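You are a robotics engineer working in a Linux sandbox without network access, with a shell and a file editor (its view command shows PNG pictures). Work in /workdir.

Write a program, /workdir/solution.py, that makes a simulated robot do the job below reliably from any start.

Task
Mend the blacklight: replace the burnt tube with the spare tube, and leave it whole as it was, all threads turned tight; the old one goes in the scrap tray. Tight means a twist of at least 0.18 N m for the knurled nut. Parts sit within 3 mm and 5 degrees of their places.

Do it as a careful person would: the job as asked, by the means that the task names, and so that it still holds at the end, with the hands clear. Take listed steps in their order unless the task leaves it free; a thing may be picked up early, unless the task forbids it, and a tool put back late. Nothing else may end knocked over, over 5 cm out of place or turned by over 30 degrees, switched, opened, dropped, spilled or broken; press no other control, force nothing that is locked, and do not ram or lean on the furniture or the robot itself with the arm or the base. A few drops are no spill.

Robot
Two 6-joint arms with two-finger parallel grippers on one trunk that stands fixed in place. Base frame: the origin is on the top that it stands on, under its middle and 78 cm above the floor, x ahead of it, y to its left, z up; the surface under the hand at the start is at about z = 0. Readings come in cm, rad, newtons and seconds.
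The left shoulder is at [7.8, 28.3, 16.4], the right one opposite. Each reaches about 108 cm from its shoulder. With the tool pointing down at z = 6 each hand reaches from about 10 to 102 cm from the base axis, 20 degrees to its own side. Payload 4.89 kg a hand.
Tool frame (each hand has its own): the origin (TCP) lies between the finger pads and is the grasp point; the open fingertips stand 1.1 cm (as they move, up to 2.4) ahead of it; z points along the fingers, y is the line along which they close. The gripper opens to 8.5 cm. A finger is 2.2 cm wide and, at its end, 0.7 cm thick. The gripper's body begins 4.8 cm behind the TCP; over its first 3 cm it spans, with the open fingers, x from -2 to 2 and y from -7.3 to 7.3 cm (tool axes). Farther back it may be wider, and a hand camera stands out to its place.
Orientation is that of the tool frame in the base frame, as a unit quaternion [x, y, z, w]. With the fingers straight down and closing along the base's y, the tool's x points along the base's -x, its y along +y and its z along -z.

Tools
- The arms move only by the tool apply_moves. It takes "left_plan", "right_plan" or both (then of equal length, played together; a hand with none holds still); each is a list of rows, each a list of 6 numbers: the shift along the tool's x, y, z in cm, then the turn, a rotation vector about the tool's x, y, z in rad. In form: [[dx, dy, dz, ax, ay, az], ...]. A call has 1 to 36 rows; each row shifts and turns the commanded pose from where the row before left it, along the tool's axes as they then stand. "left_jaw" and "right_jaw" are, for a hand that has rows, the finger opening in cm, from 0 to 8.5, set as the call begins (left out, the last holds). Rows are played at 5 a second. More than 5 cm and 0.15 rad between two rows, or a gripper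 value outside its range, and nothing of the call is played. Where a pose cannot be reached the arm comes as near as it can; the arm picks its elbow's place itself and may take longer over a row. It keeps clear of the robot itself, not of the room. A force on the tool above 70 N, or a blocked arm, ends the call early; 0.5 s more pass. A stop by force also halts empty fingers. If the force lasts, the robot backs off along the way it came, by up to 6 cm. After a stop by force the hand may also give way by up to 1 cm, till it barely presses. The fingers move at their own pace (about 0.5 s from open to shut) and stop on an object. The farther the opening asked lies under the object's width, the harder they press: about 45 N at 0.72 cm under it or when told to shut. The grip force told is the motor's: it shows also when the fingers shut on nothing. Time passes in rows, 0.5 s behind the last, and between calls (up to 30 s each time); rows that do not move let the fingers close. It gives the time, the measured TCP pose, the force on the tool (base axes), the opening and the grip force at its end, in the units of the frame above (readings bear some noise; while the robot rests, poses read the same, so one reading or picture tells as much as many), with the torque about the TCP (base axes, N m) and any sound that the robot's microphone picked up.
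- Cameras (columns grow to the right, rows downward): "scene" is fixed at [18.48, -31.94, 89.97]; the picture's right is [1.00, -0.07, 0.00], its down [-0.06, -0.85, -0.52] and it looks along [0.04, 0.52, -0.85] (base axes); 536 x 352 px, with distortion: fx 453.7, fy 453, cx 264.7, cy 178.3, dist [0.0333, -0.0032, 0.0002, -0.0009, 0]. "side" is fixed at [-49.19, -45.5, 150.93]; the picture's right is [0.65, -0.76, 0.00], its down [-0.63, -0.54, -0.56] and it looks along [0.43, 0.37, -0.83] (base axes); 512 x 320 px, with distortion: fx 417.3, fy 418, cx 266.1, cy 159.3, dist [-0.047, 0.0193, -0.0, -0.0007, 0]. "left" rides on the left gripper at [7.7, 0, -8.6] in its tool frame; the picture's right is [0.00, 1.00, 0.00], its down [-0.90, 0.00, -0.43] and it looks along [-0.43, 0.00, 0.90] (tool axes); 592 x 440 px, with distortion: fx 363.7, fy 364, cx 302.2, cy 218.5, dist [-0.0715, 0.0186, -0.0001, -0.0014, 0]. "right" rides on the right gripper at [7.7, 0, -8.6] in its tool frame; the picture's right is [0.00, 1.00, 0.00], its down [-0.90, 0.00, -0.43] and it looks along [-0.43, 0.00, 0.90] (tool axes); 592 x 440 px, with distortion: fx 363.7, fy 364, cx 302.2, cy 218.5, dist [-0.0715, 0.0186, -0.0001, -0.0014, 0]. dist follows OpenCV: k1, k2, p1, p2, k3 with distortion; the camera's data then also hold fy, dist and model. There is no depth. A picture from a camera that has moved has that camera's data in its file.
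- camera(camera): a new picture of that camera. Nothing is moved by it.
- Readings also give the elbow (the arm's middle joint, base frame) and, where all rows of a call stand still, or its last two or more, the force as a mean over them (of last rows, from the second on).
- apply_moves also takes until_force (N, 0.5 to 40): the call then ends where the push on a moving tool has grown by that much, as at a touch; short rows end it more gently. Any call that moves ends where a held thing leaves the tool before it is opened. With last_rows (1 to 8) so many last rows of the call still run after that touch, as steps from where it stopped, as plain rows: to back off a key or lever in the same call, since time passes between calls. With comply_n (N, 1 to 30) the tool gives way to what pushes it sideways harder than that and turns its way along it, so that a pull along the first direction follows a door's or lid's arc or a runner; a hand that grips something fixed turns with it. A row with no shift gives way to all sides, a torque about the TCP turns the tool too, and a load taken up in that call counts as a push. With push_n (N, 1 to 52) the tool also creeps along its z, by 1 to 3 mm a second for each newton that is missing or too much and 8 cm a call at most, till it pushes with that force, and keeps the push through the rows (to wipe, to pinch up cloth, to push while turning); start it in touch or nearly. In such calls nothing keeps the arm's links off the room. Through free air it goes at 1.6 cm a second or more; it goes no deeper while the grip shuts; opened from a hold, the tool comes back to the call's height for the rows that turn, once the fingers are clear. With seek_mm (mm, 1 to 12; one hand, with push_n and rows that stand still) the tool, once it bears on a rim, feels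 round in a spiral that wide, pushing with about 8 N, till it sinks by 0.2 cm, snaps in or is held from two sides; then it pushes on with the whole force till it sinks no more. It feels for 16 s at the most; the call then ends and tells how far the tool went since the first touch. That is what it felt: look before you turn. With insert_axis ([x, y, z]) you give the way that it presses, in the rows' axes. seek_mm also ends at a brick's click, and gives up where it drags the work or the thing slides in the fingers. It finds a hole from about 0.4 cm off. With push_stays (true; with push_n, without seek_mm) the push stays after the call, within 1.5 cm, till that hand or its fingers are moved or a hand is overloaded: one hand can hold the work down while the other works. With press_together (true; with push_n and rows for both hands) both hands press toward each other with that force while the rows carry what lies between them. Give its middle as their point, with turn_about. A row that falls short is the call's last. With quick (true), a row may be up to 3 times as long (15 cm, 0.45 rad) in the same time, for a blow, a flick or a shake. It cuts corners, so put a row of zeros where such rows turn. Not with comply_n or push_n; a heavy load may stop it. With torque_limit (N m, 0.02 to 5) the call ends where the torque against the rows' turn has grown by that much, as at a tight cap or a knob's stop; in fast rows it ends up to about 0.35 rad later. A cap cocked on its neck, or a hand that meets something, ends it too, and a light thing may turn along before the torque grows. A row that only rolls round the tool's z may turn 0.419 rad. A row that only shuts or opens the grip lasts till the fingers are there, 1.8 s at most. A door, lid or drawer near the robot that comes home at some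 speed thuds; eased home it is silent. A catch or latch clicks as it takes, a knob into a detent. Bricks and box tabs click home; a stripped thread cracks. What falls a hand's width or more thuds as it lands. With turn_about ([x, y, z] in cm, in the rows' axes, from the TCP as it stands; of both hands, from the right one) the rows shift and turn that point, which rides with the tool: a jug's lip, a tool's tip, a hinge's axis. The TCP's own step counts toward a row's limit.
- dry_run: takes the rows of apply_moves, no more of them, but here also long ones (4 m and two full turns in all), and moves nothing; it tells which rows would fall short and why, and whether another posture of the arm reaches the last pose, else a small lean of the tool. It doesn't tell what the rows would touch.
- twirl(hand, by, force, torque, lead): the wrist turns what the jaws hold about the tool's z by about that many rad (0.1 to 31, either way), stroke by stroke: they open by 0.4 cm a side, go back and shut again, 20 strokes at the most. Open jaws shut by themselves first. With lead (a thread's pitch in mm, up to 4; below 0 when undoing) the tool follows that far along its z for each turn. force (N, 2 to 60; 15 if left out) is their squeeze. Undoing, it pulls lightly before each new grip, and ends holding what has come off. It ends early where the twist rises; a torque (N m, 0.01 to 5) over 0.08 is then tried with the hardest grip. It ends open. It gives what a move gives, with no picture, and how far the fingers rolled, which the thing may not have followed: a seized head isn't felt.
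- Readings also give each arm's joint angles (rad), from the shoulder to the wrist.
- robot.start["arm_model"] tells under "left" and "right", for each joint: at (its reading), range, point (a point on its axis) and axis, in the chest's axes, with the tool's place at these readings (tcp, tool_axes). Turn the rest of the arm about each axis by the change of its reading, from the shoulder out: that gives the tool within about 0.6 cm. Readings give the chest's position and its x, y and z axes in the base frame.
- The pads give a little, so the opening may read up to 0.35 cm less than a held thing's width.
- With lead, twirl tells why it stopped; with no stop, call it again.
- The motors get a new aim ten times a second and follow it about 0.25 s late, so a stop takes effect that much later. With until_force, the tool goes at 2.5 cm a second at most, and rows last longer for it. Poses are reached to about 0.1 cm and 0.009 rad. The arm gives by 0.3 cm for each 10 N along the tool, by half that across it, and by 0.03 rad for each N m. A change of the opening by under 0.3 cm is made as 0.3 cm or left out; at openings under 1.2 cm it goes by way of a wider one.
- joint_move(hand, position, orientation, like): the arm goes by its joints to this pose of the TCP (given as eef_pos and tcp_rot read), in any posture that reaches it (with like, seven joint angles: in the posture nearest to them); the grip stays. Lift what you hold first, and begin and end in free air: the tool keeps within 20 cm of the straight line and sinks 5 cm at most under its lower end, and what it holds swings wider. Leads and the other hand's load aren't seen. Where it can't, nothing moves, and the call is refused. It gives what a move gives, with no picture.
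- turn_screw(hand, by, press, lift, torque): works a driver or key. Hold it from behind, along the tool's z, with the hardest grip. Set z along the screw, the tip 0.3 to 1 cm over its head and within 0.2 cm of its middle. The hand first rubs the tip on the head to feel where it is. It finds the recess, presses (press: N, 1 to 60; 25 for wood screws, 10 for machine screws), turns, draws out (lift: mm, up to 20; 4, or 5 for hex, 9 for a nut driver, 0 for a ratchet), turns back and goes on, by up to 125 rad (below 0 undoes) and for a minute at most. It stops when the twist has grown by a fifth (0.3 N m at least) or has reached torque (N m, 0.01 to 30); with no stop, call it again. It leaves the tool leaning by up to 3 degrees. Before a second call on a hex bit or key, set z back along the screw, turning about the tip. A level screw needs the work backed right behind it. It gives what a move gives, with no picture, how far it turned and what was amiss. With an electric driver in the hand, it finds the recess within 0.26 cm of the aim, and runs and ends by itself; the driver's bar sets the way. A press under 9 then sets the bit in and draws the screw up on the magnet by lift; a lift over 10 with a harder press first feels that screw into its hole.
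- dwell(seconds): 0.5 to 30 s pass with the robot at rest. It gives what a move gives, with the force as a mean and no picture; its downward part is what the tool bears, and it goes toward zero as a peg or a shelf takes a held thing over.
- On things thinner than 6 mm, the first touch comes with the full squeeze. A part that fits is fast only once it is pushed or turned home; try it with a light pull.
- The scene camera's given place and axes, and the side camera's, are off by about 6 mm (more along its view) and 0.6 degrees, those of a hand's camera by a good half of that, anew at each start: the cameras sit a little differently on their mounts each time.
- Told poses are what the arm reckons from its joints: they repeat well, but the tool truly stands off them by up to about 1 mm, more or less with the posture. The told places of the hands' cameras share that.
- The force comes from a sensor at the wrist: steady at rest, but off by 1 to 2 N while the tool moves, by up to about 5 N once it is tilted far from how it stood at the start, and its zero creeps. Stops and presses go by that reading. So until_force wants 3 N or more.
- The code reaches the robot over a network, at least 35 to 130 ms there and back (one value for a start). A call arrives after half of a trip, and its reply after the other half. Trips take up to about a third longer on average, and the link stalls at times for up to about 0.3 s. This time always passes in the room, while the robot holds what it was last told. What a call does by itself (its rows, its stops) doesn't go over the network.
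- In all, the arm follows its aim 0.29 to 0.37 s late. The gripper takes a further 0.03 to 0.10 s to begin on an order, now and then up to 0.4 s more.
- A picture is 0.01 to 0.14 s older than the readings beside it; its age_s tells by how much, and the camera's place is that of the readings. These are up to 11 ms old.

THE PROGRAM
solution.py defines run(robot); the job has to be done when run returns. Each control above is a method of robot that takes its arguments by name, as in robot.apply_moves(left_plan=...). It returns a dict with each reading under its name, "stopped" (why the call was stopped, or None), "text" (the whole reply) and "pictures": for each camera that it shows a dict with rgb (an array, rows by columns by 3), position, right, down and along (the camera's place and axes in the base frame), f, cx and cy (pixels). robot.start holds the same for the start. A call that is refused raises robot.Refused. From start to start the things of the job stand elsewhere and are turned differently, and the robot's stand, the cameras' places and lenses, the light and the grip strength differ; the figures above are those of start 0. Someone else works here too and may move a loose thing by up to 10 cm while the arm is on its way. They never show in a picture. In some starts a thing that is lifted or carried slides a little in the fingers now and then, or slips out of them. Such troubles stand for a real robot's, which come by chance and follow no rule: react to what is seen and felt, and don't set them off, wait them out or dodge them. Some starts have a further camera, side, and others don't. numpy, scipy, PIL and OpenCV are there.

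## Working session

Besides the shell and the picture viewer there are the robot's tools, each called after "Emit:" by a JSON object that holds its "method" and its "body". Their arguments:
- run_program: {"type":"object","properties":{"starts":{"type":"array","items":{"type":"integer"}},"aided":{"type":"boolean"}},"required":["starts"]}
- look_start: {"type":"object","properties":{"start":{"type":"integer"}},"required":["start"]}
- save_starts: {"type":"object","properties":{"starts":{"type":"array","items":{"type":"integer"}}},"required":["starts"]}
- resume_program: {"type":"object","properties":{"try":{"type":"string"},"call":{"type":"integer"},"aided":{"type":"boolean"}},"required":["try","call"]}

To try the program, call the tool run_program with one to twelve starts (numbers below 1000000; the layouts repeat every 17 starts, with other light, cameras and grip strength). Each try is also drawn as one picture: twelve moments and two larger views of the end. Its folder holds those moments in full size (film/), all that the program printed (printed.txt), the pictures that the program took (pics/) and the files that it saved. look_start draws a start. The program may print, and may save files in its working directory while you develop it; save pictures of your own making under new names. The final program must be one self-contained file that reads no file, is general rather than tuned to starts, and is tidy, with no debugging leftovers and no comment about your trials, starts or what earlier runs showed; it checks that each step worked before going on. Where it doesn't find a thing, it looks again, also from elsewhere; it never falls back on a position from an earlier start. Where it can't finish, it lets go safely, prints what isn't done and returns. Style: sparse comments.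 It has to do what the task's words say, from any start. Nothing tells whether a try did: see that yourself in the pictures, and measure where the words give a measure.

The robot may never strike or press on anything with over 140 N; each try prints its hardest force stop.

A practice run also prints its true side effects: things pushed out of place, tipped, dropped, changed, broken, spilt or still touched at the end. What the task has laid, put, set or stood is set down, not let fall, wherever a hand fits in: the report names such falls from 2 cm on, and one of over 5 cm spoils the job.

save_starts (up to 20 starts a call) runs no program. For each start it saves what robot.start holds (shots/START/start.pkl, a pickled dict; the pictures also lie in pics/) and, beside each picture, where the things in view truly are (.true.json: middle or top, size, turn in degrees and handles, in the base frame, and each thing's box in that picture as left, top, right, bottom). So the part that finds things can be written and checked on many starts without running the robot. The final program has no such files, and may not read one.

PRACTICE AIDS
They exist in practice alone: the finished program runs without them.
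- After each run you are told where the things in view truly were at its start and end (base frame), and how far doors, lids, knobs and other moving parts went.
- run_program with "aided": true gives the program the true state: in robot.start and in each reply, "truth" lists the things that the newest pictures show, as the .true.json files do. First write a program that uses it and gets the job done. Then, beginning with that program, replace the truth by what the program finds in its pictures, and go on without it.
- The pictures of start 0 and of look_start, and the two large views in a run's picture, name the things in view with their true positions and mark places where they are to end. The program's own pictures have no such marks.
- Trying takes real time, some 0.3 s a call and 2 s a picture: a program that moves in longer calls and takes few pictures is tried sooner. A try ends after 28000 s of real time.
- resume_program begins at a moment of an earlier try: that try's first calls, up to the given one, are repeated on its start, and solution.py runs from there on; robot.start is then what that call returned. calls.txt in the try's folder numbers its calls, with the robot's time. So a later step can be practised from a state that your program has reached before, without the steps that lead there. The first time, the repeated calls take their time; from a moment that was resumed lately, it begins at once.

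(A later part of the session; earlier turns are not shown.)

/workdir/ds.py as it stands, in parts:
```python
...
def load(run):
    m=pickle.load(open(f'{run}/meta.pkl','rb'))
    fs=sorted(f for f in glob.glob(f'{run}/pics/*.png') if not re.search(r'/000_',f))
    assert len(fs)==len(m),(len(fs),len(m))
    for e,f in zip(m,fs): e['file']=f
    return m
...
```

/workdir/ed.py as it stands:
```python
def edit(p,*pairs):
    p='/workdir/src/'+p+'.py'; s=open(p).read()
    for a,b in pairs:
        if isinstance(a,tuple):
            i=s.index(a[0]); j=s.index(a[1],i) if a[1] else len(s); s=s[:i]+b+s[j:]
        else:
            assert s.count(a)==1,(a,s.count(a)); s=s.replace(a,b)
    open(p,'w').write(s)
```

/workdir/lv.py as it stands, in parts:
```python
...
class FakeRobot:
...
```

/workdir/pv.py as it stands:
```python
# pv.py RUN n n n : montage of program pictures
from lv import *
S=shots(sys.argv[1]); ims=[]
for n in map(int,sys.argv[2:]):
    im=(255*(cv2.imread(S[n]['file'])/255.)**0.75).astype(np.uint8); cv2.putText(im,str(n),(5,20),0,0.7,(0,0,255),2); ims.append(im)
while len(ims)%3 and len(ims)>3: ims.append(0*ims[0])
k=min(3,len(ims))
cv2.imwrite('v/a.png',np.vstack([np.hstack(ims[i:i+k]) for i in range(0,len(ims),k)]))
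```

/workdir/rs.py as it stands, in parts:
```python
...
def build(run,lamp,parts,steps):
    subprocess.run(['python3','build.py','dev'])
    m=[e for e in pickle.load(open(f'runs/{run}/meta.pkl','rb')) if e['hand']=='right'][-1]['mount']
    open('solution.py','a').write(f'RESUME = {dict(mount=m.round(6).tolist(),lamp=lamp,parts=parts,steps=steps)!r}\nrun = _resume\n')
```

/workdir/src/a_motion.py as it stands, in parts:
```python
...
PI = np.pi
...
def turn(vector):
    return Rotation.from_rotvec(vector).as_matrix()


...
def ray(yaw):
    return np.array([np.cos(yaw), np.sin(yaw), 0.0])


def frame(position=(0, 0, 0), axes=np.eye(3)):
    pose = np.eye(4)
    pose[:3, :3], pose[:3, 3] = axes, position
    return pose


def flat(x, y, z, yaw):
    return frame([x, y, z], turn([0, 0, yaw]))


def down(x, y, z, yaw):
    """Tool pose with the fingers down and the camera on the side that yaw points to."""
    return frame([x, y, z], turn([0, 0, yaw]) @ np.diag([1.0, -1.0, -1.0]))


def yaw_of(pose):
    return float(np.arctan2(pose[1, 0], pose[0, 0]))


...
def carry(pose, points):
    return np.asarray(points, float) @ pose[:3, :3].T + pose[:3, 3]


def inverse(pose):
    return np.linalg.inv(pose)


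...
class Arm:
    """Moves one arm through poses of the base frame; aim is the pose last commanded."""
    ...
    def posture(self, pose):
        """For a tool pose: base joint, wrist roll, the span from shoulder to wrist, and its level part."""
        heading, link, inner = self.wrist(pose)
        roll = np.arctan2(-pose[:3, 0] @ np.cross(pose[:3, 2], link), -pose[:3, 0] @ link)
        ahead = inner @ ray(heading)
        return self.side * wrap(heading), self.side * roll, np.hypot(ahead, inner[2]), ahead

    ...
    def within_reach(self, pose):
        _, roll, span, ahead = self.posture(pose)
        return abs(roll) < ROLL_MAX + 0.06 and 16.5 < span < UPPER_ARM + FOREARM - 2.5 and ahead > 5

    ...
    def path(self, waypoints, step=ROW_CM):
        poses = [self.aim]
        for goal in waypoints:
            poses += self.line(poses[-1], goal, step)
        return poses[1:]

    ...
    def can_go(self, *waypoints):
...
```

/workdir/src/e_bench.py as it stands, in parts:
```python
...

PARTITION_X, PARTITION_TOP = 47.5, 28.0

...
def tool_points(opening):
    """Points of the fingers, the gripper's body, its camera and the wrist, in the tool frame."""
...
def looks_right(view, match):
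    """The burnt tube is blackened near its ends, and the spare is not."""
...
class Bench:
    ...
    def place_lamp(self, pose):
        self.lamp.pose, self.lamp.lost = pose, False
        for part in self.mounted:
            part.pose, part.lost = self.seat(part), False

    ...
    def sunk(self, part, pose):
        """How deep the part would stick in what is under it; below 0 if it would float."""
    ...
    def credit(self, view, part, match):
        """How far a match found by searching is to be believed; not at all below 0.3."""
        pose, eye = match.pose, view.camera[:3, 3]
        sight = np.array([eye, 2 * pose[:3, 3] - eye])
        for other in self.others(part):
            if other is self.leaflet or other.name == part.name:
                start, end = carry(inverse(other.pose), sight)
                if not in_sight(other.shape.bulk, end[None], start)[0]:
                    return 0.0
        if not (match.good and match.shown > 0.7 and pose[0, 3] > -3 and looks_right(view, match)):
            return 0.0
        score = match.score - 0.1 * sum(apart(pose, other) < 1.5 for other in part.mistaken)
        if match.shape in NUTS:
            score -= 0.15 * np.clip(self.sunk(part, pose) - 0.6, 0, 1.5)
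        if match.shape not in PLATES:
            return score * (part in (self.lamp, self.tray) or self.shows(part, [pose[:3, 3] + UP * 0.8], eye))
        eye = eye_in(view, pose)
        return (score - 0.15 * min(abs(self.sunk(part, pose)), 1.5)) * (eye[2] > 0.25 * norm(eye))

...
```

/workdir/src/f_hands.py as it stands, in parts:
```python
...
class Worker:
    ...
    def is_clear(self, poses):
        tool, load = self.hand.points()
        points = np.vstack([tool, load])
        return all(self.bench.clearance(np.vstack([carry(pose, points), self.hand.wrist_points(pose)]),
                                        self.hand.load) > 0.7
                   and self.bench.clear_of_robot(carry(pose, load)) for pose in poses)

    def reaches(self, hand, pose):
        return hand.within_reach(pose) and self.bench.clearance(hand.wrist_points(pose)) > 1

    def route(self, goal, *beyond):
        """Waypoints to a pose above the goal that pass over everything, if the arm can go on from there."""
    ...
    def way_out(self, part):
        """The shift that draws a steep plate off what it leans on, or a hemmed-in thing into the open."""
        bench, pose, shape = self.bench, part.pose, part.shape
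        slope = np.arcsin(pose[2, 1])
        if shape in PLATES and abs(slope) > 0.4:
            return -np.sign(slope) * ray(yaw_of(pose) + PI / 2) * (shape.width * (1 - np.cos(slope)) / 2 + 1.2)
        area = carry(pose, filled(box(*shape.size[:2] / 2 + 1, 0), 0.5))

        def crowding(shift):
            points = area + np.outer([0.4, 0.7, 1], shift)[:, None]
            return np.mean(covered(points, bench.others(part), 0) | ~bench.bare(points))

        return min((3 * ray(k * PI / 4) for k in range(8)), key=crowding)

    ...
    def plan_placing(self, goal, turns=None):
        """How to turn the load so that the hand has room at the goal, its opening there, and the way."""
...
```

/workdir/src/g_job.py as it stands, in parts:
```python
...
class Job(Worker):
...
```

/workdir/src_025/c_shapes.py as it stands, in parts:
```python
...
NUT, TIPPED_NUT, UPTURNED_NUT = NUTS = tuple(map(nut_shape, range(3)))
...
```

```bash
cd /workdir; cat src/h_dev.py; grep -v " dry " runs/033_start1/log.txt | cut -c1-200 | head -40
```

```text
import pickle as _pickle, time as _time
_D = dict(truth=[], t=0, meta=[], n=0, f=None)
np.set_printoptions(precision=2, suppress=True, linewidth=200)


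def _out(text):
    if _D["f"] is None:
        _D["f"] = open("log.txt", "w")
    _D["f"].write(f"{_D['t']:6.1f} {text}\n"); _D["f"].flush()


def log(tag, match=None, part=None, rel=None, *rest):
    text = tag
    if part is not None:
        text += " " + part.name
    if match is not None:
        p = match.pose
        text += "" if match.shape not in NUTS else "/" + "UTI"[NUTS.index(match.shape)]
        text += f" #{_D['n']} {'ok' if match.good else 'BAD'} e{match.edges:.2f} c{match.colour:.2f} s{match.shown:.2f} at {p[:3,3]} y{np.degrees(yaw_of(p)):.1f} t{np.degrees(tilt_of(p)):.1f}"
        name = {"blacklight": "blacklight housing"}.get(part.name, part.name)
        c = [t for t in _D["truth"] if t["name"] == name and "centre" in t]
        if c:
            t = min(c, key=lambda t: norm(np.subtract(t["centre"], p[:3, 3])))
            e = p[:3, 3] - t["centre"]
            if name == "blacklight housing": e[2] = 0
            text += f" ERR {e} {np.degrees(wrap(2 * (yaw_of(p) - np.radians(t['yaw']))) / 2) * (part.shape not in NUTS):.1f} tt{t['tilt']}"
    if rel is not None:
        text += f" rel {rel[:3,3]}"
    for r in rest:
        text += " " + (f"{r:.3f}" if isinstance(r, float) else str(r))
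    _out(text)


def log_move(hand, done):
    r = hand.reply
    _D["t"] = r["t"]
    extra = " | ".join(l for l in r["text"].split("\n") if not l.startswith(("left", "right_", "chest", "head", "t:", "right joints", "truth")))
    _out(f"   mv {hand.name[0]} {hand.pose[:3,3]} y{np.degrees(yaw_of(hand.pose)):.0f} e{hand.pose[:3,3]-hand.aim[:3,3]} F{hand.force} T{np.array(hand.reading('torque'))} o{hand.opening} g{hand.reading('finger_force')} {'' if done else 'STOP'} {extra[:90]}")


def log_dry(hand, ways, n, text):
    if "fall short" in text:
        _out(f"   dry {hand.name[0]} {ways[-1][:3,3]} z{ways[-1][:3,2]} y{np.degrees(yaw_of(ways[-1])):.0f} n{n} {text[:260]!r}")


def log_start(robot, job):
    def look(self):
        r = self.robot.camera(camera=self.name)
        pic = r["pictures"][self.name]
        _D["truth"], _D["n"], _D["t"] = r.get("truth", []), _D["n"] + 1, r.get("t", _D["t"])
        _D["meta"].append(dict(tag=job.steps[0][0], hand=self.name, tool=self.pose, opening=self.opening, truth=_D["truth"], mount=self.mount,
                               pic={k: v for k, v in pic.items() if k != "rgb"}, t=_D["t"]))
        _pickle.dump(_D["meta"], open("meta.pkl", "wb"))
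        view = View(pic, self.mount)
        view.hide(self.pose, fingers(self.opening))
        return view
    Hand.look = look
    if STOP:
        del job.steps[STOP:]
    if FUZZ and FUZZ_SEED >= 2000:
        _drops(robot, job)
    elif FUZZ:
        _fuzz(robot, job)


def _drops(robot, job):
    rng = np.random.default_rng(int(abs(robot.start["pictures"]["scene"]["position"][0]) * 1e4) + FUZZ_SEED)

    def drop(plate, state):
        hand = job.right
        if state:
            return job.plate_off(plate)
        if not job.holding_well(plate):
            return False
        want = 2.89 + plate.shape.width / 2 + rng.uniform(-0.3, 0.03) if rng.random() < 0.65 else rng.uniform(0, 7)
        goal = job.bench.lamp.pose @ frame([rng.uniform(-0.4, 0.4), want, 9.15])
        plan = job.plan_placing(goal)
        if not plan:
            raise Trouble("DEV: no route for the drop test")
        hand.go(*plan[3], goal @ plan[0] @ inverse(hand.hold))
        log("FUZZ DROP", None, plate, None, want)
        state.append(1)
        held = hand.opening
        Arm.play(hand, [hand.aim], held + 1.0)
        hand.play([shifted(hand.aim, ray(0) * rng.uniform(0.5, 3))], held - SQUEEZE)

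    steps = []
    for step in job.steps:
        steps.append(step)
        if step[1] == job.plate_off:
            steps += [("drop test", drop, step[2], []) for _ in range(int(FUZZ["plate"]))]
    job.steps[:] = steps


def _fuzz(robot, job):
    rng = np.random.default_rng(int(abs(robot.start["pictures"]["scene"]["position"][0]) * 1e4) + FUZZ_SEED)
    plain, done = Hand.play, set()

    def play(self, poses, jaw=None, **options):
        part = self.load
        key = (part, len(job.steps))
        if part and norm((poses[-1][:2, 3] - self.aim[:2, 3])) > 4 and key not in done:
            done.add(key)
            if rng.random() < FUZZ["plate" if part.shape in PLATES else "nut" if part.shape in NUTS else "tube"]:
                P = [self.aim] + poses
                d = np.cumsum([0] + [norm(b[:2, 3] - a[:2, 3]) for a, b in zip(P, P[1:])])
                s = rng.uniform(0.02, 0.98) * d[-1]
                if FUZZ_SEED >= 1000 and part.shape in PLATES:
                    want = 2.89 + part.shape.width / 2 + rng.uniform(-0.7, 0.1)
                    ys = np.array([(inverse(job.bench.lamp.pose) @ p @ self.hold)[1, 3] for p in P]) - want
                    cross = np.flatnonzero(ys[:-1] * ys[1:] < 0)
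                    if len(cross):
                        c = cross[0]
                        s = d[c] + (d[c + 1] - d[c]) * ys[c] / (ys[c] - ys[c + 1])
                k = int(np.searchsorted(d, s))
                t = (s - d[k - 1]) / (d[k] - d[k - 1])
                mid = moved(P[k - 1], t * np.array(row_between(P[k - 1], P[k])))
                Arm.play(self, P[1:k] + [mid])
                log("FUZZ DROP", None, part, None, (mid @ self.hold)[:3, 3], s, d[-1])
                held = self.opening
                Arm.play(self, [mid], held + 1.0)
                ahead = shifted(mid, (poses[-1][:3, 3] - mid[:3, 3]) * [1, 1, 0] * min(1, rng.uniform(1, 4) / (d[-1] - s + 0.01)))
                return plain(self, [ahead], held - SQUEEZE)
        return plain(self, poses, jaw, **options)
    Hand.play = play


def _resume(robot):
    """Sets the job's state by hand, for resume_program."""
    robot.start.setdefault("arm_model", {"left": {"point": [[6.02, 41.98, 0]]}, "right": {"point": [[6.02, -42.02, 0]]}})
    job = Job(robot)
    log_start(robot, job)
    bench = job.bench
    job.right.mount = np.array(RESUME["mount"])
    job.right.aim = down(*job.right.pose[:3, 3], yaw_of(job.right.pose))
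    bench.place_lamp(flat(*RESUME["lamp"], 0, -PI / 2))
    for index, (x, y, z, yaw, lost) in RESUME["parts"].items():
        part = bench.parts[index]
        bench.mounted.discard(part)
        part.pose, part.lost = flat(x, y, z, np.radians(yaw)), lost
    job.steps[:] = job.steps[RESUME["steps"][0]:RESUME["steps"][1]]
    job.right.go(at_height(job.right.aim, 20))
    job.look_over()
    try:
        job.run()
    except Trouble as trouble:
        log("TROUBLE", None, None, None, trouble)
        print("stopped", trouble)
 194.3    mv r [13.09 13.79 19.94] y15 e[ 0.01 -0.   -0.03] F[ 0.3 -0.1 -0.3] T[ 0.02  0.04 -0.01] o2.35 g0.1  
 197.2    mv r [22.12  4.72 39.98] y0 e[ 0.01 -0.03  0.01] F[ 0.04 -0.39  0.24] T[-0.11 -0.05  0.  ] o8.47 g0.1  
 197.2 leaflet leaflet #1 ok e0.73 c0.76 s0.88 at [39.24 -4.93  0.  ] y-96.0 t0.0 ERR [  0.14  -0.03 -13.3 ] -0.0 tt0
 197.2 STEP take a nut off
 200.2    mv r [14.15 13.76 26.  ] y0 e[ 0.04 -0.03 -0.  ] F[-0.41  0.73 -0.11] T[ 0.02 -0.07  0.01] o8.47 g0.1  
 200.2 search knurled nut/T #2 ok e0.61 c0.80 s1.00 at [ 5.68 30.48  1.3 ] y-132.8 t0.0 ERR [ 0.58 -0.42  0.  ] -0.0 tt90
 232.5    mv r [14.12 13.82 36.06] y0 e[0.   0.02 0.05] F[-0.2  0.8 -0.3] T[-0.12 -0.03  0.01] o8.47 g0.1  
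 237.6    mv r [-18.96 -35.97  60.06] y0 e[ 0.03  0.04 -0.01] F[0.4 0.5 0. ] T[-0.08  0.08  0.02] o8.47 g0.0  
 244.0    mv l [28.05 22.01 40.09] y-0 e[ 0.01 -0.    0.  ] F[-0.1 -0.3  0.6] T[ 0.04 -0.01  0.01] o8.53 g0.0  
 245.1    mv l [28.03 21.97 40.  ] y0 e[ 0.02 -0.02 -0.  ] F[ 0.4 -0.3  0.1] T[0.04 0.06 0.01] o8.53 g0.0  
 250.7    mv l [-19.05  36.01  60.07] y-0 e[-0.01  0.    0.03] F[ 0.2 -0.5  0.7] T[ 0.08  0.02 -0.02] o8.53 g0.0  
 255.6    mv r [24.98  0.04 41.99] y0 e[-0.01  0.02 -0.01] F[-0.2  0.2 -0.1] T[-0.04 -0.04  0.02] o8.47 g0.0  
 256.6    mv r [24.93  0.04 42.  ] y0 e[-0.05  0.02 -0.  ] F[ 0.2 -0.1  0.1] T[0.   0.03 0.02] o8.47 g0.0  
 271.9    mv r [-19.08 -35.99  59.89] y0 e[ 0.01  0.03 -0.04] F[0.3 0.4 0.2] T[-0.06  0.06  0.03] o8.47 g0.1  
 277.4    mv l [27.97 22.03 40.04] y-0 e[-0.03  0.02  0.03] F[0.4 0.3 0.5] T[-0.04  0.03  0.  ] o8.53 g0.1  
 278.5    mv l [27.99 21.98 40.03] y-0 e[-0.01 -0.01  0.02] F[-0.1 -0.1  0. ] T[ 0.02 -0.02  0.01] o8.53 g0.0  
 284.2    mv l [-19.02  36.03  60.06] y-0 e[0.01 0.01 0.02] F[ 0.3 -0.5  0.2] T[ 0.08  0.01 -0.02] o8.53 g0.1  
 289.1    mv r [24.95  0.01 42.  ] y0 e[-0.03 -0.    0.  ] F[0.5 0.1 0.1] T[0.   0.07 0.03] o8.47 g0.0  
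 290.1    mv r [24.9   0.02 42.02] y0 e[-0.08  0.    0.02] F[ 0.4 -0.4  0.2] T[0.06 0.06 0.03] o8.47 g0.0  
 290.1 grasp knurled nut right 5.356 3.600 [-0.   -0.    2.07]
 300.4    mv r [ 5.7  26.13  9.28] y90 e[ 0.01 -0.    0.01] F[ 0.7 -0.5  0.4] T[0.06 0.04 0.07] o3.6 g0.0  
 300.4 track knurled nut/T #3 ok e0.61 c0.82 s1.00 at [ 5.26 30.94  1.3 ] y-135.2 t0.0 ERR [0.16 0.04 0.  ] 0.0 tt90
 302.0    mv r [ 5.15 28.5   5.7 ] y87 e[-0.01  0.   -0.04] F[ 0.3 -0.7  0.8] T[ 0.05 -0.02  0.03] o3.6 g0.1  
 304.2    mv r [ 5.21 29.91  3.11] y87 e[-0.   -0.02 -0.01] F[ 0.9 -0.6  0.5] T[0.06 0.05 0.08] o3.6 g0.0  
 305.7    mv r [ 5.22 29.88  3.11] y87 e[ 0.01 -0.04 -0.  ] F[ 0.56 -0.69  0.55] T[0.11 0.02 0.05] o2.61 g33.9  
 306.8    mv r [ 5.22 29.9   3.6 ] y87 e[ 0.   -0.02 -0.01] F[ 0.3 -0.6 -1.2] T[ 0.14 -0.01  0.01] o2.61 g33.9  
 308.8    mv r [ 5.06 27.47  3.6 ] y87 e[ 0.01  0.04 -0.01] F[ 0.8 -0.2  0.2] T[-0.02  0.07  0.05] o2.61 g34.2  
 310.1    mv r [ 5.08 27.43  7.12] y87 e[ 0.03 -0.    0.01] F[ 0.4 -0.6 -1. ] T[0.11 0.02 0.02] o2.61 g33.7  
 310.1 hold knurled nut/T #4 ok e0.56 c0.82 s0.82 at [ 5.23 28.47  5.36] y-135.2 t0.1 ERR [0.03 0.07 0.06] -0.0 tt89 rel [0.07 0.13 2.04]
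 310.1 TURN UP knurled nut 1 0.850
 310.1 TROUBLE there is no room to set the knurled nut down
```

```bash
cd /workdir; cat t30.py | head -40; cat > t60.py <<'E'
from t30 import *
Arm.can_go.__globals__["log_dry"]=lambda *a:None
w=Job(FakeRobot()); b=w.bench; w.use=lambda h: setattr(w,'hand',h); R=np.radians
b.place_lamp(flat(13.1,4.85,0,-PI/2))
for p,P in ((b.leaflet,flat(39.2,-4.9,0,R(-96))),(b.tray,flat(20,-24,1.3,-PI/2)),(b.spare,flat(24.8,26.2,1.2,R(-41))),(b.nuts[0],flat(21.4,-9.6,.8,0)),(b.nuts[1],flat(5.23,28.47,5.36,R(-135)))):
    p.pose,p.lost=P,False; b.mounted.discard(p)
p=b.nuts[1]; p.shape=TIPPED_NUT; h=w.right
h.aim=flat(5.08,27.43,7.12,PI/2)@frame(axes=turn([0,-.5,0]))@down(0,0,0,0); h.load=p; h.hold=inverse(h.aim)@p.pose
h.reply=dict(h.reply); h.reply['right_opening']=2.61
b.bare=lambda pts: np.ones(pts.shape[:-1],bool)
print(h.within_reach(h.aim), np.round(h.posture(h.aim),2), w.is_clear([h.aim]))
level = (down(0, 0, 0, 0) @ h.hold)[:3, :3]; print(level.round(2))
pitch = np.clip(np.arctan2(level[0, 2], level[2, 2]) + PI / 2 - 0.27, 0, 0.85)
pitched = frame(axes=turn([0, -pitch, 0]) @ level)
turns = [(flat(0, 0, 0.6, yaw) @ pitched, 0.0) for yaw in np.arange(8) * PI / 4]
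spot=flat(22,18,1.3,0)
for t,_ in turns:
    tool=spot@t@inverse(h.hold)
    pts=carry(tool,tool_points(3.7))
    print(tool[:3,3].round(1),tool[:3,2].round(2),'low',pts[:,2].min().round(2),w.reaches(h,tool),w.route(tool) is not None)
print(w.plan_placing(spot,turns) is not None)
E
python3 t60.py
```

```text
from lv import *
import time
def show(tag,b,part,e,ok,t0):
    ts=[t for t in e['truth'] if t['name']==part.name and 'centre' in t]
    t=min(ts,key=lambda t:norm(part.pose[:3,3]-t['centre'])) if ts and part.pose is not None else None
    print(tag,ok,part.name,'UTI'[NUTS.index(part.shape)] if part.shape in NUTS else '',*(('err',np.round(part.pose[:3,3]-t['centre'],1),'yaw',round(np.degrees(yaw_of(part.pose))),'tt',t['tilt']) if ok and t else ()),LAST[0],round(time.time()-t0,1))
LAST=['']
def log(tag,m=None,*a): LAST[0]=f'e{m.edges:.2f} c{m.colour:.2f} sc{m.score:.2f}' if m else ''
import lv; 
for k,f in vars(Bench).items():
    if callable(f): f.__globals__['log']=log
if __name__=='__main__':
  for run,ns,near in (('016_start13',(18,19,20,21,24),(19.5,3.8,1.3)),('016_start7',(13,16),(12.8,-25.2,.8)),('015_start8',(12,13),(21,1.9,1))):
    S=shots(run)
    for n in ns:
        b=truth_bench(S,n); v=vw(S[n]); nut=min(b.nuts,key=lambda p:norm(p.pose[:3,3]-near)); true=nut.pose
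        nut.lost=True; nut.pose=shifted(true,[-3,2,8]); t0=time.time()
        ok=b.search(v,nut); show(f'{run} {n} search',b,nut,S[n],ok,t0)
        if ok: t0=time.time(); show('      track',b,nut,S[n],b.track(v,nut),t0)
  S=shots('016_start16')
  for n in (37,38,39):
    b=truth_bench(S,n); v=vw(S[n]); p=b.burnt; p.lost=True; p.pose=flat(14.35,-4.32,9.56,-PI/2); t0=time.time()
    ok=b.search(v,p); show(f'{n} search',b,p,S[n],ok,t0)
    if ok: print(p.pose[2],[(round(g.cost,1),g.opening,g.hold[:3,3]) for g in grasps(p.shape,p.pose) if all(b.clearance(carry(g.tool,tool_points(g.opening)-UP*k),p)>.05 for k in (0,2,4))][:3])
True [ 1.35  2.95 47.97 47.42] True
[[-0.62 -0.62  0.48]
 [ 0.71 -0.71  0.  ]
 [ 0.34  0.34  0.88]]
[20.4 18.2  3.2] [ 0.75 -0.   -0.66] low 0.84 True True
[20.8 17.   3.2] [ 0.53  0.53 -0.66] low 0.84 True True
[21.8 16.4  3.2] [ 0.    0.75 -0.66] low 0.84 False False
[23.  16.8  3.2] [-0.53  0.53 -0.66] low 0.84 False False
[23.6 17.8  3.2] [-0.75  0.   -0.66] low 0.84 False False
[23.2 19.   3.2] [-0.53 -0.53 -0.66] low 0.84 False False
[22.2 19.6  3.2] [-0.   -0.75 -0.66] low 0.84 True True
[21.  19.2  3.2] [ 0.53 -0.53 -0.66] low 0.84 True True
True
```

```bash
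cd /workdir; grep -n "can_go" src/[a-g]_*.py; cat > /tmp/e.py <<'E'
from ed import edit
edit('a_motion',('''        if not all(self.within_reach(pose) for pose in waypoints):
            return False
        poses = [self.aim] + self.path(waypoints)''','''        poses = [self.aim] + self.path(waypoints)'''))
edit('f_hands',('all(map(hand.within_reach, ways)) and','all(map(hand.within_reach, ways[1:])) and'))
E
PYTHONPATH=. python3 /tmp/e.py; sed -i 's/flat(5.08,27.43,7.12,PI\/2)/flat(5.08,27.43,7.12,R(87))/' t60.py; python3 t60.py; python3 -c "from rs import build; build('030_start1',(13.1,4.85),{1:(20,-24,1.3,-90,False),4:(24.8,26.2,1.2,-41,False),8:(21.4,-9.6,.8,0,False),9:(13.1,13.8,9,0,True)},(2,3))"
```

```text
src/a_motion.py:229:    def can_go(self, *waypoints):
src/f_hands.py:227:                if hand.can_go(*ways, goal, *beyond):
False [ 1.36  3.   48.01 47.47] True
[[-0.65 -0.59  0.48]
 [ 0.67 -0.74 -0.  ]
 [ 0.36  0.32  0.88]]
[20.4 18.1  3.2] [ 0.75 -0.   -0.66] low 0.84 True True
[20.8 16.9  3.2] [ 0.53  0.53 -0.66] low 0.84 True True
[21.9 16.4  3.2] [ 0.    0.75 -0.66] low 0.84 False False
[23.1 16.8  3.2] [-0.53  0.53 -0.66] low 0.84 False False
[23.6 17.9  3.2] [-0.75  0.   -0.66] low 0.84 False False
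[23.2 19.1  3.2] [-0.53 -0.53 -0.66] low 0.84 False False
[22.1 19.6  3.2] [-0.   -0.75 -0.66] low 0.84 True True
[20.9 19.2  3.2] [ 0.53 -0.53 -0.66] low 0.84 True True
True
2134 lines
```

Emit:
{"method": "resume_program", "body": {"try": "030_start1", "call": 96, "aided": true}}

```text
start 1: the program ran to its end; ended at 379 s after 252 calls; force stops 0; side effects: none; picture: runs/034_start1/film.png
truly, at the start (base frame, cm): tube guard middle [13.0, 5.0, 5.0], turned -90.0 degrees; filter pane middle [13.0, 5.0, 5.8], turned -90.0 degrees; lamp bezel middle [13.0, 5.0, 6.7], turned -90.0 degrees; spare tube middle [24.8, 26.2, 1.2], turned -41.0 degrees; knurled nut middle [13.0, 14.0, 7.9], turned -90.0 degrees; knurled nut middle [13.0, -4.0, 7.9], turned -90.0 degrees; scrap top [20.0, -24.0, 0.4], turned -90.0 degrees; leaflet middle [39.1, -4.9, 13.3], turned -96.0 degrees
truly, at the end (base frame, cm): tube guard middle [13.1, 4.8, 5.0], turned -90.0 degrees; filter pane middle [13.1, 4.8, 5.9], turned -90.0 degrees; lamp bezel middle [13.1, 4.8, 6.7], turned -90.0 degrees; spare tube middle [24.8, 26.2, 1.2], turned -41.0 degrees; knurled nut middle [21.4, 19.3, 0.8], turned -44.0 degrees; knurled nut middle [21.4, -9.6, 0.8], turned -42.0 degrees; scrap top [20.0, -24.0, 0.4], turned -90.0 degrees; tube cradle middle [19.3, 29.9, 1.1], turned -122.0 degrees; blacklight housing middle [13.1, 4.9, 3.9], turned -90.0 degrees; leaflet middle [39.1, -4.9, 13.3], turned -96.0 degrees
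```

```bash
cd /workdir; python3 -c "from rs import build; build('030_start10',(13.07,14.95),{1:(20.1,-14,1.3,-90,False),3:(20,-14,1.2,-90,False),4:(9,17.6,9.6,-90,True),5:(22.6,15,2.1,-90,False),6:(22.6,15,1.25,-90,False),7:(22.6,15,.4,-90,False),8:(28.6,-2.4,.8,0,False),9:(20.9,29.2,.8,0,False)},(7,8))"; sed -n 222,232p runs/030_start10/calls.txt
```

```text
2134 lines
222 398.9 s apply_moves
223 399.0 s camera
224 399.3 s dry_run
225 401.0 s apply_moves
226 402.2 s apply_moves
227 403.2 s apply_moves
228 403.4 s dry_run
229 407.2 s apply_moves
230 407.3 s camera
231 413.5 s dry_run
232 416.7 s apply_moves
```

Emit:
{"method": "resume_program", "body": {"try": "030_start10", "call": 227, "aided": true}}

```text
start 10: the program ran to its end; ended at 750 s after 143 calls; force stops 0; side effects: none; picture: runs/035_start10/film.png
truly, at the start (base frame, cm): tube guard middle [13.0, 15.0, 5.0], turned -90.0 degrees; filter pane middle [13.0, 15.0, 5.8], turned -90.0 degrees; lamp bezel middle [13.0, 15.0, 6.7], turned -90.0 degrees; spare tube middle [3.2, 21.4, 0.8], turned 90.0 degrees; knurled nut middle [13.0, 24.0, 7.9], turned -90.0 degrees; knurled nut middle [13.0, 6.0, 7.9], turned -90.0 degrees; scrap top [20.0, -14.0, 0.4], turned -90.0 degrees; tube cradle middle [21.0, 43.0, 1.1], turned -90.0 degrees; leaflet middle [36.6, 21.8, 13.3], turned -91.0 degrees
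truly, at the end (base frame, cm): 
stopped the spare tube was not found
```

```bash
cd /workdir; cut -c1-190 runs/035_start10/log.txt | grep -v "  mv " | head -70; grep -n -i "DROP" -A6 runs/030_start10/log.txt | cut -c1-190 | tail -30; python3 - <<'E'
import pickle
m=pickle.load(open('runs/035_start10/meta.pkl','rb'))
for i,e in enumerate(m[:6]):
    print(i+1,e['tool'][:3,3].round(1),[(t['centre'],t['yaw'],t['tilt']) for t in e['truth'] if 'spare' in t['name']])
E
```

```text
 408.7 leaflet leaflet #1 ok e0.59 c0.71 s1.00 at [36.66 21.66  0.  ] y-90.9 t0.0
 408.7 STEP fit the spare tube
 412.1 search failed spare tube
 420.9 search spare tube #3 ok e0.61 c0.79 s1.00 at [ 8.94 17.75  2.24] y-90.5 t5.2
 420.9 refresh tube guard #3 ok e0.63 c0.99 s1.00 at [22.6  15.02  2.1 ] y-90.4 t0.0
 420.9 refresh knurled nut/U #3 ok e0.80 c0.97 s1.00 at [20.98 29.15  0.8 ] y0.0 t0.0
 420.9 NO GRASP spare tube
 434.9 leaflet leaflet #4 ok e0.60 c0.68 s1.00 at [36.66 21.91  0.  ] y-91.0 t0.0
 438.2 track spare tube #5 BAD e0.53 c0.41 s1.00 at [ 9.04 17.7   2.07] y-89.2 t3.9
 442.0 track spare tube #6 ok e0.61 c0.53 s1.00 at [ 8.84 17.77  2.08] y-91.5 t4.5
 442.0 DRAG spare tube [-3.  0.  0.]
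 460.2 search spare tube #7 ok e0.79 c0.99 s1.00 at [-2.53 17.82  5.41] y89.6 t0.1
 460.2 grasp spare tube right 0.001 3.400 [ 0.   -0.    1.92]
 469.2 track spare tube #8 BAD e0.20 c0.52 s0.87 at [-4.39 17.65  5.52] y-90.3 t0.1
 473.0 search failed spare tube
 479.2 search failed spare tube
 485.2 search failed spare tube
 491.2 search failed spare tube
 497.3 search failed spare tube
 504.8 search failed spare tube
 512.8 search failed spare tube
 519.1 search failed spare tube
 527.1 search failed spare tube
 534.3 search failed spare tube
 541.0 search failed spare tube
 548.6 search failed spare tube
 555.2 search failed spare tube
 563.2 search failed spare tube
 587.6 search failed spare tube
 593.9 search failed spare tube
 601.2 search failed spare tube
 623.0 search failed spare tube
 628.8 search failed spare tube
 634.5 search failed spare tube
 640.8 search failed spare tube
 646.9 search failed spare tube
 654.8 search failed spare tube
 662.9 search failed spare tube
 669.5 search failed spare tube
 677.3 search failed spare tube
 684.2 search failed spare tube
 690.5 search failed spare tube
 697.7 search failed spare tube
 704.6 search failed spare tube
 712.3 search failed spare tube
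 736.4 search failed spare tube
 742.7 search failed spare tube
 750.2 search failed spare tube
 750.2 TROUBLE the spare tube was not found
98: 232.1 FUZZ DROP lamp bezel [18.7  14.97  8.97] 5.664 9.584
99- 237.5    mv r [21.92 11.76 11.18] y-90 e[-0.   -0.04  0.  ] F[-0.2  0.7 -0.8] T[-0.11 -0.01  0.  ] o4.03 g0.0  
100- 237.5 SLIP
101- 240.3    mv r [22.9  14.82 26.01] y-0 e[-0.02 -0.01  0.  ] F[-0.06  0.39 -0.15] T[-0.06  0.07 -0.01] o8.51 g0.0  
102- 240.3 search lamp bezel #24 ok e0.70 c0.99 s1.00 at [19.22 14.65  1.1 ] y-92.2 t15.5 ERR [ 0.12 -0.15  0.1 ] -1.2 tt14
103- 240.3 refresh knurled nut/U #24 ok e0.70 c0.97 s1.00 at [28.56 -2.45  0.8 ] y-108.0 t0.0 ERR [-0.04 -0.05  0.  ] -0.0 tt0
104- 240.3 refresh knurled nut/U #24 ok e0.82 c0.97 s1.00 at [21.02 29.12  0.8 ] y-126.0 t0.0 ERR [ 0.12 -0.08  0.  ] -0.0 tt0
--
135: 288.1 FUZZ DROP filter pane [17.33 14.93  9.11] 4.236 9.653
136- 292.8    mv r [18.55 11.91 11.08] y-90 e[-0.03 -0.01 -0.  ] F[0.6 0.8 0.4] T[-0.12  0.09 -0.01] o4.75 g0.1  
137- 292.8 SLIP
138- 295.6    mv r [19.62 14.81 26.02] y-0 e[-0.   -0.06  0.01] F[ 0.16  0.61 -0.06] T[-0.15  0.05 -0.01] o8.51 g0.0  
139- 295.6 search filter pane #32 ok e0.79 c0.96 s1.00 at [21.03 14.79  1.25] y-90.9 t0.0 ERR [ 0.03 -0.01 -0.05] 0.1 tt180
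140- 295.6 refresh knurled nut/U #32 ok e0.80 c0.97 s1.00 at [20.97 29.2   0.8 ] y-126.0 t0.0 ERR [ 0.07 -0.    0.  ] -0.0 tt0
141- 295.6 refresh knurled nut/U #32 ok e0.72 c0.97 s1.00 at [28.55 -2.43  0.8 ] y-108.0 t0.0 ERR [-0.05 -0.03 -0.  ] -0.0 tt0
--
212: 398.9 FUZZ DROP spare tube [ 8.99 17.61  9.65] 6.797 11.648
213- 403.2    mv r [11.38 16.14 11.75] y-90 e[ 0.   -0.   -0.01] F[0.4 1.1 0.2] T[-0.16  0.08  0.  ] o1.28 g0.0  
214- 403.2 SLIP
215- 407.2    mv r [14.   16.09 26.01] y0 e[-0.    0.01  0.01] F[-0.13  0.72 -0.45] T[-0.09 -0.02  0.02] o8.51 g0.1  
216- 407.2 search failed spare tube
217- 416.7    mv r [14.04 16.05 25.99] y-180 e[ 0.03 -0.01 -0.01] F[-0.56  0.82 -0.03] T[-0.08 -0.1   0.  ] o8.51 g0.0  
218- 416.7 search spare tube #51 ok e0.58 c0.76 s1.00 at [ 8.95 17.71  2.38] y-90.3 t3.1
1 [22.1 15.2 40. ] []
2 [14.  17.6 26. ] []
3 [14.  17.6 26. ] []
4 [22. 15. 40.] []
5 [ 8.9 17.8 16. ] []
6 [ 8.9 17.8 16. ] []
```

```bash
cd /workdir; python3 pv.py 035_start10 3 6 7 8 9 10; grep "  mv " runs/035_start10/log.txt | cut -c1-170 | sed -n 1,24p
```

```text
 404.6    mv r [11.41 16.39 19.98] y-90 e[ 0.01  0.05 -0.01] F[ 0.1  1.4 -0.2] T[-0.18  0.05 -0.02] o1.28 g0.1  
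 408.7    mv r [22.06 15.18 40.02] y0 e[0.   0.03 0.  ] F[0.   0.81 0.1 ] T[-0.16 -0.01  0.  ] o8.51 g0.0  
 412.1    mv r [14.01 17.61 25.97] y0 e[ 0.01  0.01 -0.02] F[ 0.16  1.47 -0.42] T[-0.16  0.11  0.  ] o8.51 g0.1  
 420.9    mv r [14.02 17.58 25.95] y180 e[ 0.01 -0.02 -0.04] F[0.36 0.57 0.21] T[-0.08  0.09  0.02] o8.51 g0.0  
 434.9    mv r [22.01 14.99 39.96] y-0 e[-0.04  0.02 -0.04] F[0.42 0.33 0.39] T[-0.16  0.07  0.01] o8.51 g0.0  
 438.2    mv r [ 8.94 17.79 16.02] y-1 e[-0.    0.03  0.02] F[ 0.07  1.2  -0.49] T[-0.06  0.06  0.01] o8.51 g0.0  
 442.0    mv r [ 8.92 17.79 16.01] y180 e[-0.02  0.03  0.01] F[0.37 1.03 0.37] T[-0.17  0.03  0.01] o8.51 g0.1  
 443.9    mv r [ 8.86 17.76  8.42] y180 e[ 0.01 -0.01 -0.01] F[0.2 1.2 0.3] T[-0.15  0.04  0.02] o0.0 g30.4  
 447.5    mv r [ 8.88 17.83  4.85] y180 e[0.04 0.06 0.  ] F[0.2 1.  0.3] T[-0.14  0.03  0.  ] o0.0 g30.9 STOP stopped in row 15 (right hand): the force on the tool change
 454.3    mv r [ 5.92 17.78  2.38] y180 e[0. 0. 0.] F[1.9 0.8 2.8] T[-0.19  0.05  0.  ] o0.0 g30.7 STOP 
 456.0    mv r [ 5.81 17.77 15.97] y180 e[-0.01  0.   -0.  ] F[ 0.7  1.3 -0.8] T[-0.2   0.11  0.  ] o0.0 g30.6  
 460.2    mv r [14.06 17.8  25.96] y-0 e[ 0.02  0.01 -0.01] F[0.15 0.53 0.53] T[-0.13 -0.01  0.  ] o8.51 g0.0  
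 469.2    mv r [-2.51 17.88 14.27] y-90 e[ 0.01  0.02 -0.03] F[-0.14  1.48 -0.18] T[-0.18  0.05  0.01] o3.37 g0.1  
 473.0    mv r [14.02 17.87 25.99] y0 e[ 0.01  0.03 -0.01] F[0.29 0.5  0.04] T[-0.11  0.   -0.01] o8.51 g0.1  
 479.2    mv r [14.   17.86 25.95] y180 e[-0.    0.03 -0.04] F[-0.3   0.81  0.12] T[-0.11  0.01  0.  ] o8.51 g0.0  
 485.2    mv r [14.   17.85 25.98] y-0 e[-0.    0.03 -0.02] F[0.07 0.95 0.21] T[-0.13  0.06  0.01] o8.51 g0.0  
 491.2    mv r [14.   17.85 25.96] y180 e[-0.    0.03 -0.03] F[0.27 1.   0.15] T[-0.15 -0.01  0.03] o8.51 g0.2  
 497.3    mv r [13.98 17.8  33.  ] y-0 e[-0.02 -0.01 -0.  ] F[0.27 0.25 0.48] T[-0.11  0.12  0.01] o8.51 g0.0  
 504.8    mv r [14.   17.81 32.99] y-180 e[ 0.   -0.01 -0.01] F[0.03 0.9  0.34] T[-0.13 -0.02  0.  ] o8.51 g0.0  
 512.8    mv r [25.95 14.89 41.02] y-0 e[-0.03 -0.03  0.01] F[0.17 0.27 0.2 ] T[-0.15 -0.06 -0.01] o8.51 g0.0  
 519.1    mv r [26.   24.   40.96] y-0 e[-0.01  0.   -0.03] F[-0.4   1.37  0.42] T[-0.19 -0.04  0.  ] o8.51 g0.1  
 527.1    mv r [ 26.   -19.97  40.98] y-0 e[-0.    0.03 -0.01] F[ 0.49 -0.17 -0.34] T[-0.15  0.13 -0.01] o8.51 g0.1  
 534.3    mv r [25.97 10.06 40.96] y-0 e[-0.02  0.05 -0.03] F[0.16 1.49 0.11] T[-0.09  0.05  0.01] o8.51 g0.1  
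 541.0    mv r [25.98 -7.94 40.98] y-0 e[-0.01  0.05 -0.02] F[ 0.21  0.14 -0.66] T[-0.18  0.05  0.01] o8.51 g0.1  
```

View /workdir/v/a.png

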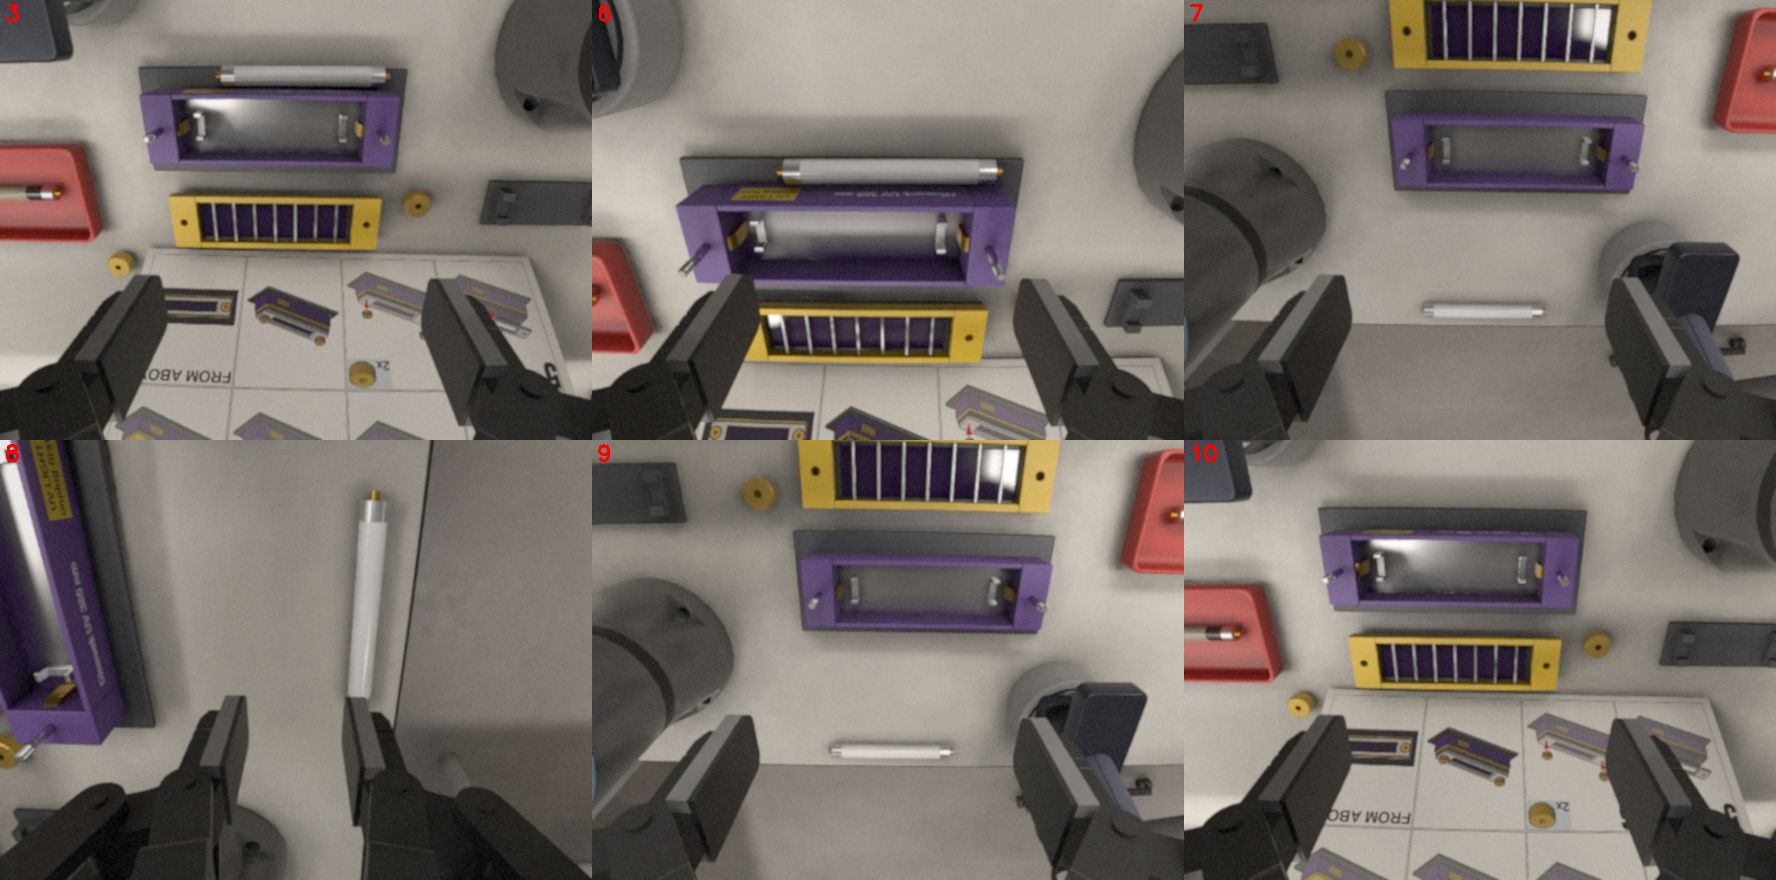

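```bash
cd /workdir; grep -n "TUBE_Z\b.*=\|BASE_TOP.*=\|HOUSING_TOP.*=\|^SPARE\|^BURNT\|^DISTANT\|^TUBES" src/c_shapes.py; sed -n '/^def lamp_shape/,/^[A-Z]/p' src/c_shapes.py; cat > /tmp/e.py <<'E'
from ed import edit
edit('f_hands',('''        return min((3 * ray(k * PI / 4) for k in range(8)), key=crowding)''','''        yaws = yaw_of(pose) + np.array([0, PI]) if shape in TUBES else np.arange(8) * PI / 4  # a tube would roll away
        return min((3 * ray(yaw) for yaw in yaws), key=crowding)'''))
edit('e_bench',('''pose[0, 3] > -3 and looks_right(view, match)):
            return 0.0
''','''pose[0, 3] > REAR_EDGE_X and looks_right(view, match)):
            return 0.0
        if part.shape in TUBES and self.sunk(part, pose) < -3:
            return 0.0
'''),('PARTITION_X, PARTITION_TOP = 47.5, 28.0','REAR_EDGE_X, PARTITION_X, PARTITION_TOP = -8.0, 47.5, 28.0'))
E
PYTHONPATH=. python3 /tmp/e.py; python3 -c "from rs import build; build('030_start10',(13.07,14.95),{1:(20.1,-14,1.3,-90,False),3:(20,-14,1.2,-90,False),4:(9,17.6,9.6,-90,True),5:(22.6,15,2.1,-90,False),6:(22.6,15,1.25,-90,False),7:(22.6,15,.4,-90,False),8:(28.6,-2.4,.8,0,False),9:(20.9,29.2,.8,0,False)},(7,8))"
```

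```text
199:PLATE_END, STUD_X, STUD_TOP, BASE_TOP, HOUSING_TOP, TUBE_Z, TRAY_FLOOR = 10.2, 9.0, 7.7, 0.8, 4.6, 3.2, 0.4
208:BURNT, SPARE = TUBES = tube_shape("burnt tube", "pale", "dark"), tube_shape("spare tube", "white", "white")
210:DISTANT_SPARE, TRAY, LEAFLET, FOOT = distant_tube_shape(), tray_shape(), leaflet_shape(), foot_shape()
def lamp_shape(plates=(), nuts=(), loose_edges=False):
    """The lamp with these plates on it and nuts at these ends."""
    shape = foot_shape()
    for part in (HOUSING, *plates):
        shape.include(part, UP * (shape.top + part.top), loose_edges or not plates)
        shape.top += part.height
    for end in nuts:
        shape.include(NUT, np.array([end * STUD_X, 0, shape.top + NUT.top]), loose_edges)
    return shape


PLATE_END, STUD_X, STUD_TOP, BASE_TOP, HOUSING_TOP, TUBE_Z, TRAY_FLOOR = 10.2, 9.0, 7.7, 0.8, 4.6, 3.2, 0.4
2137 lines
```

Emit:
{"method": "resume_program", "body": {"try": "030_start10", "call": 227, "aided": true}}

```text
start 10: the program ran to its end; ended at 1282 s after 299 calls; force stops 0; side effects: none; picture: runs/036_start10/film.png
truly, at the start (base frame, cm): tube guard middle [13.0, 15.0, 5.0], turned -90.0 degrees; filter pane middle [13.0, 15.0, 5.8], turned -90.0 degrees; lamp bezel middle [13.0, 15.0, 6.7], turned -90.0 degrees; spare tube middle [3.2, 21.4, 0.8], turned 90.0 degrees; knurled nut middle [13.0, 24.0, 7.9], turned -90.0 degrees; knurled nut middle [13.0, 6.0, 7.9], turned -90.0 degrees; scrap top [20.0, -14.0, 0.4], turned -90.0 degrees; tube cradle middle [21.0, 43.0, 1.1], turned -90.0 degrees; leaflet middle [36.6, 21.8, 13.3], turned -91.0 degrees
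truly, at the end (base frame, cm): 
stopped the spare tube could not be gripped
```

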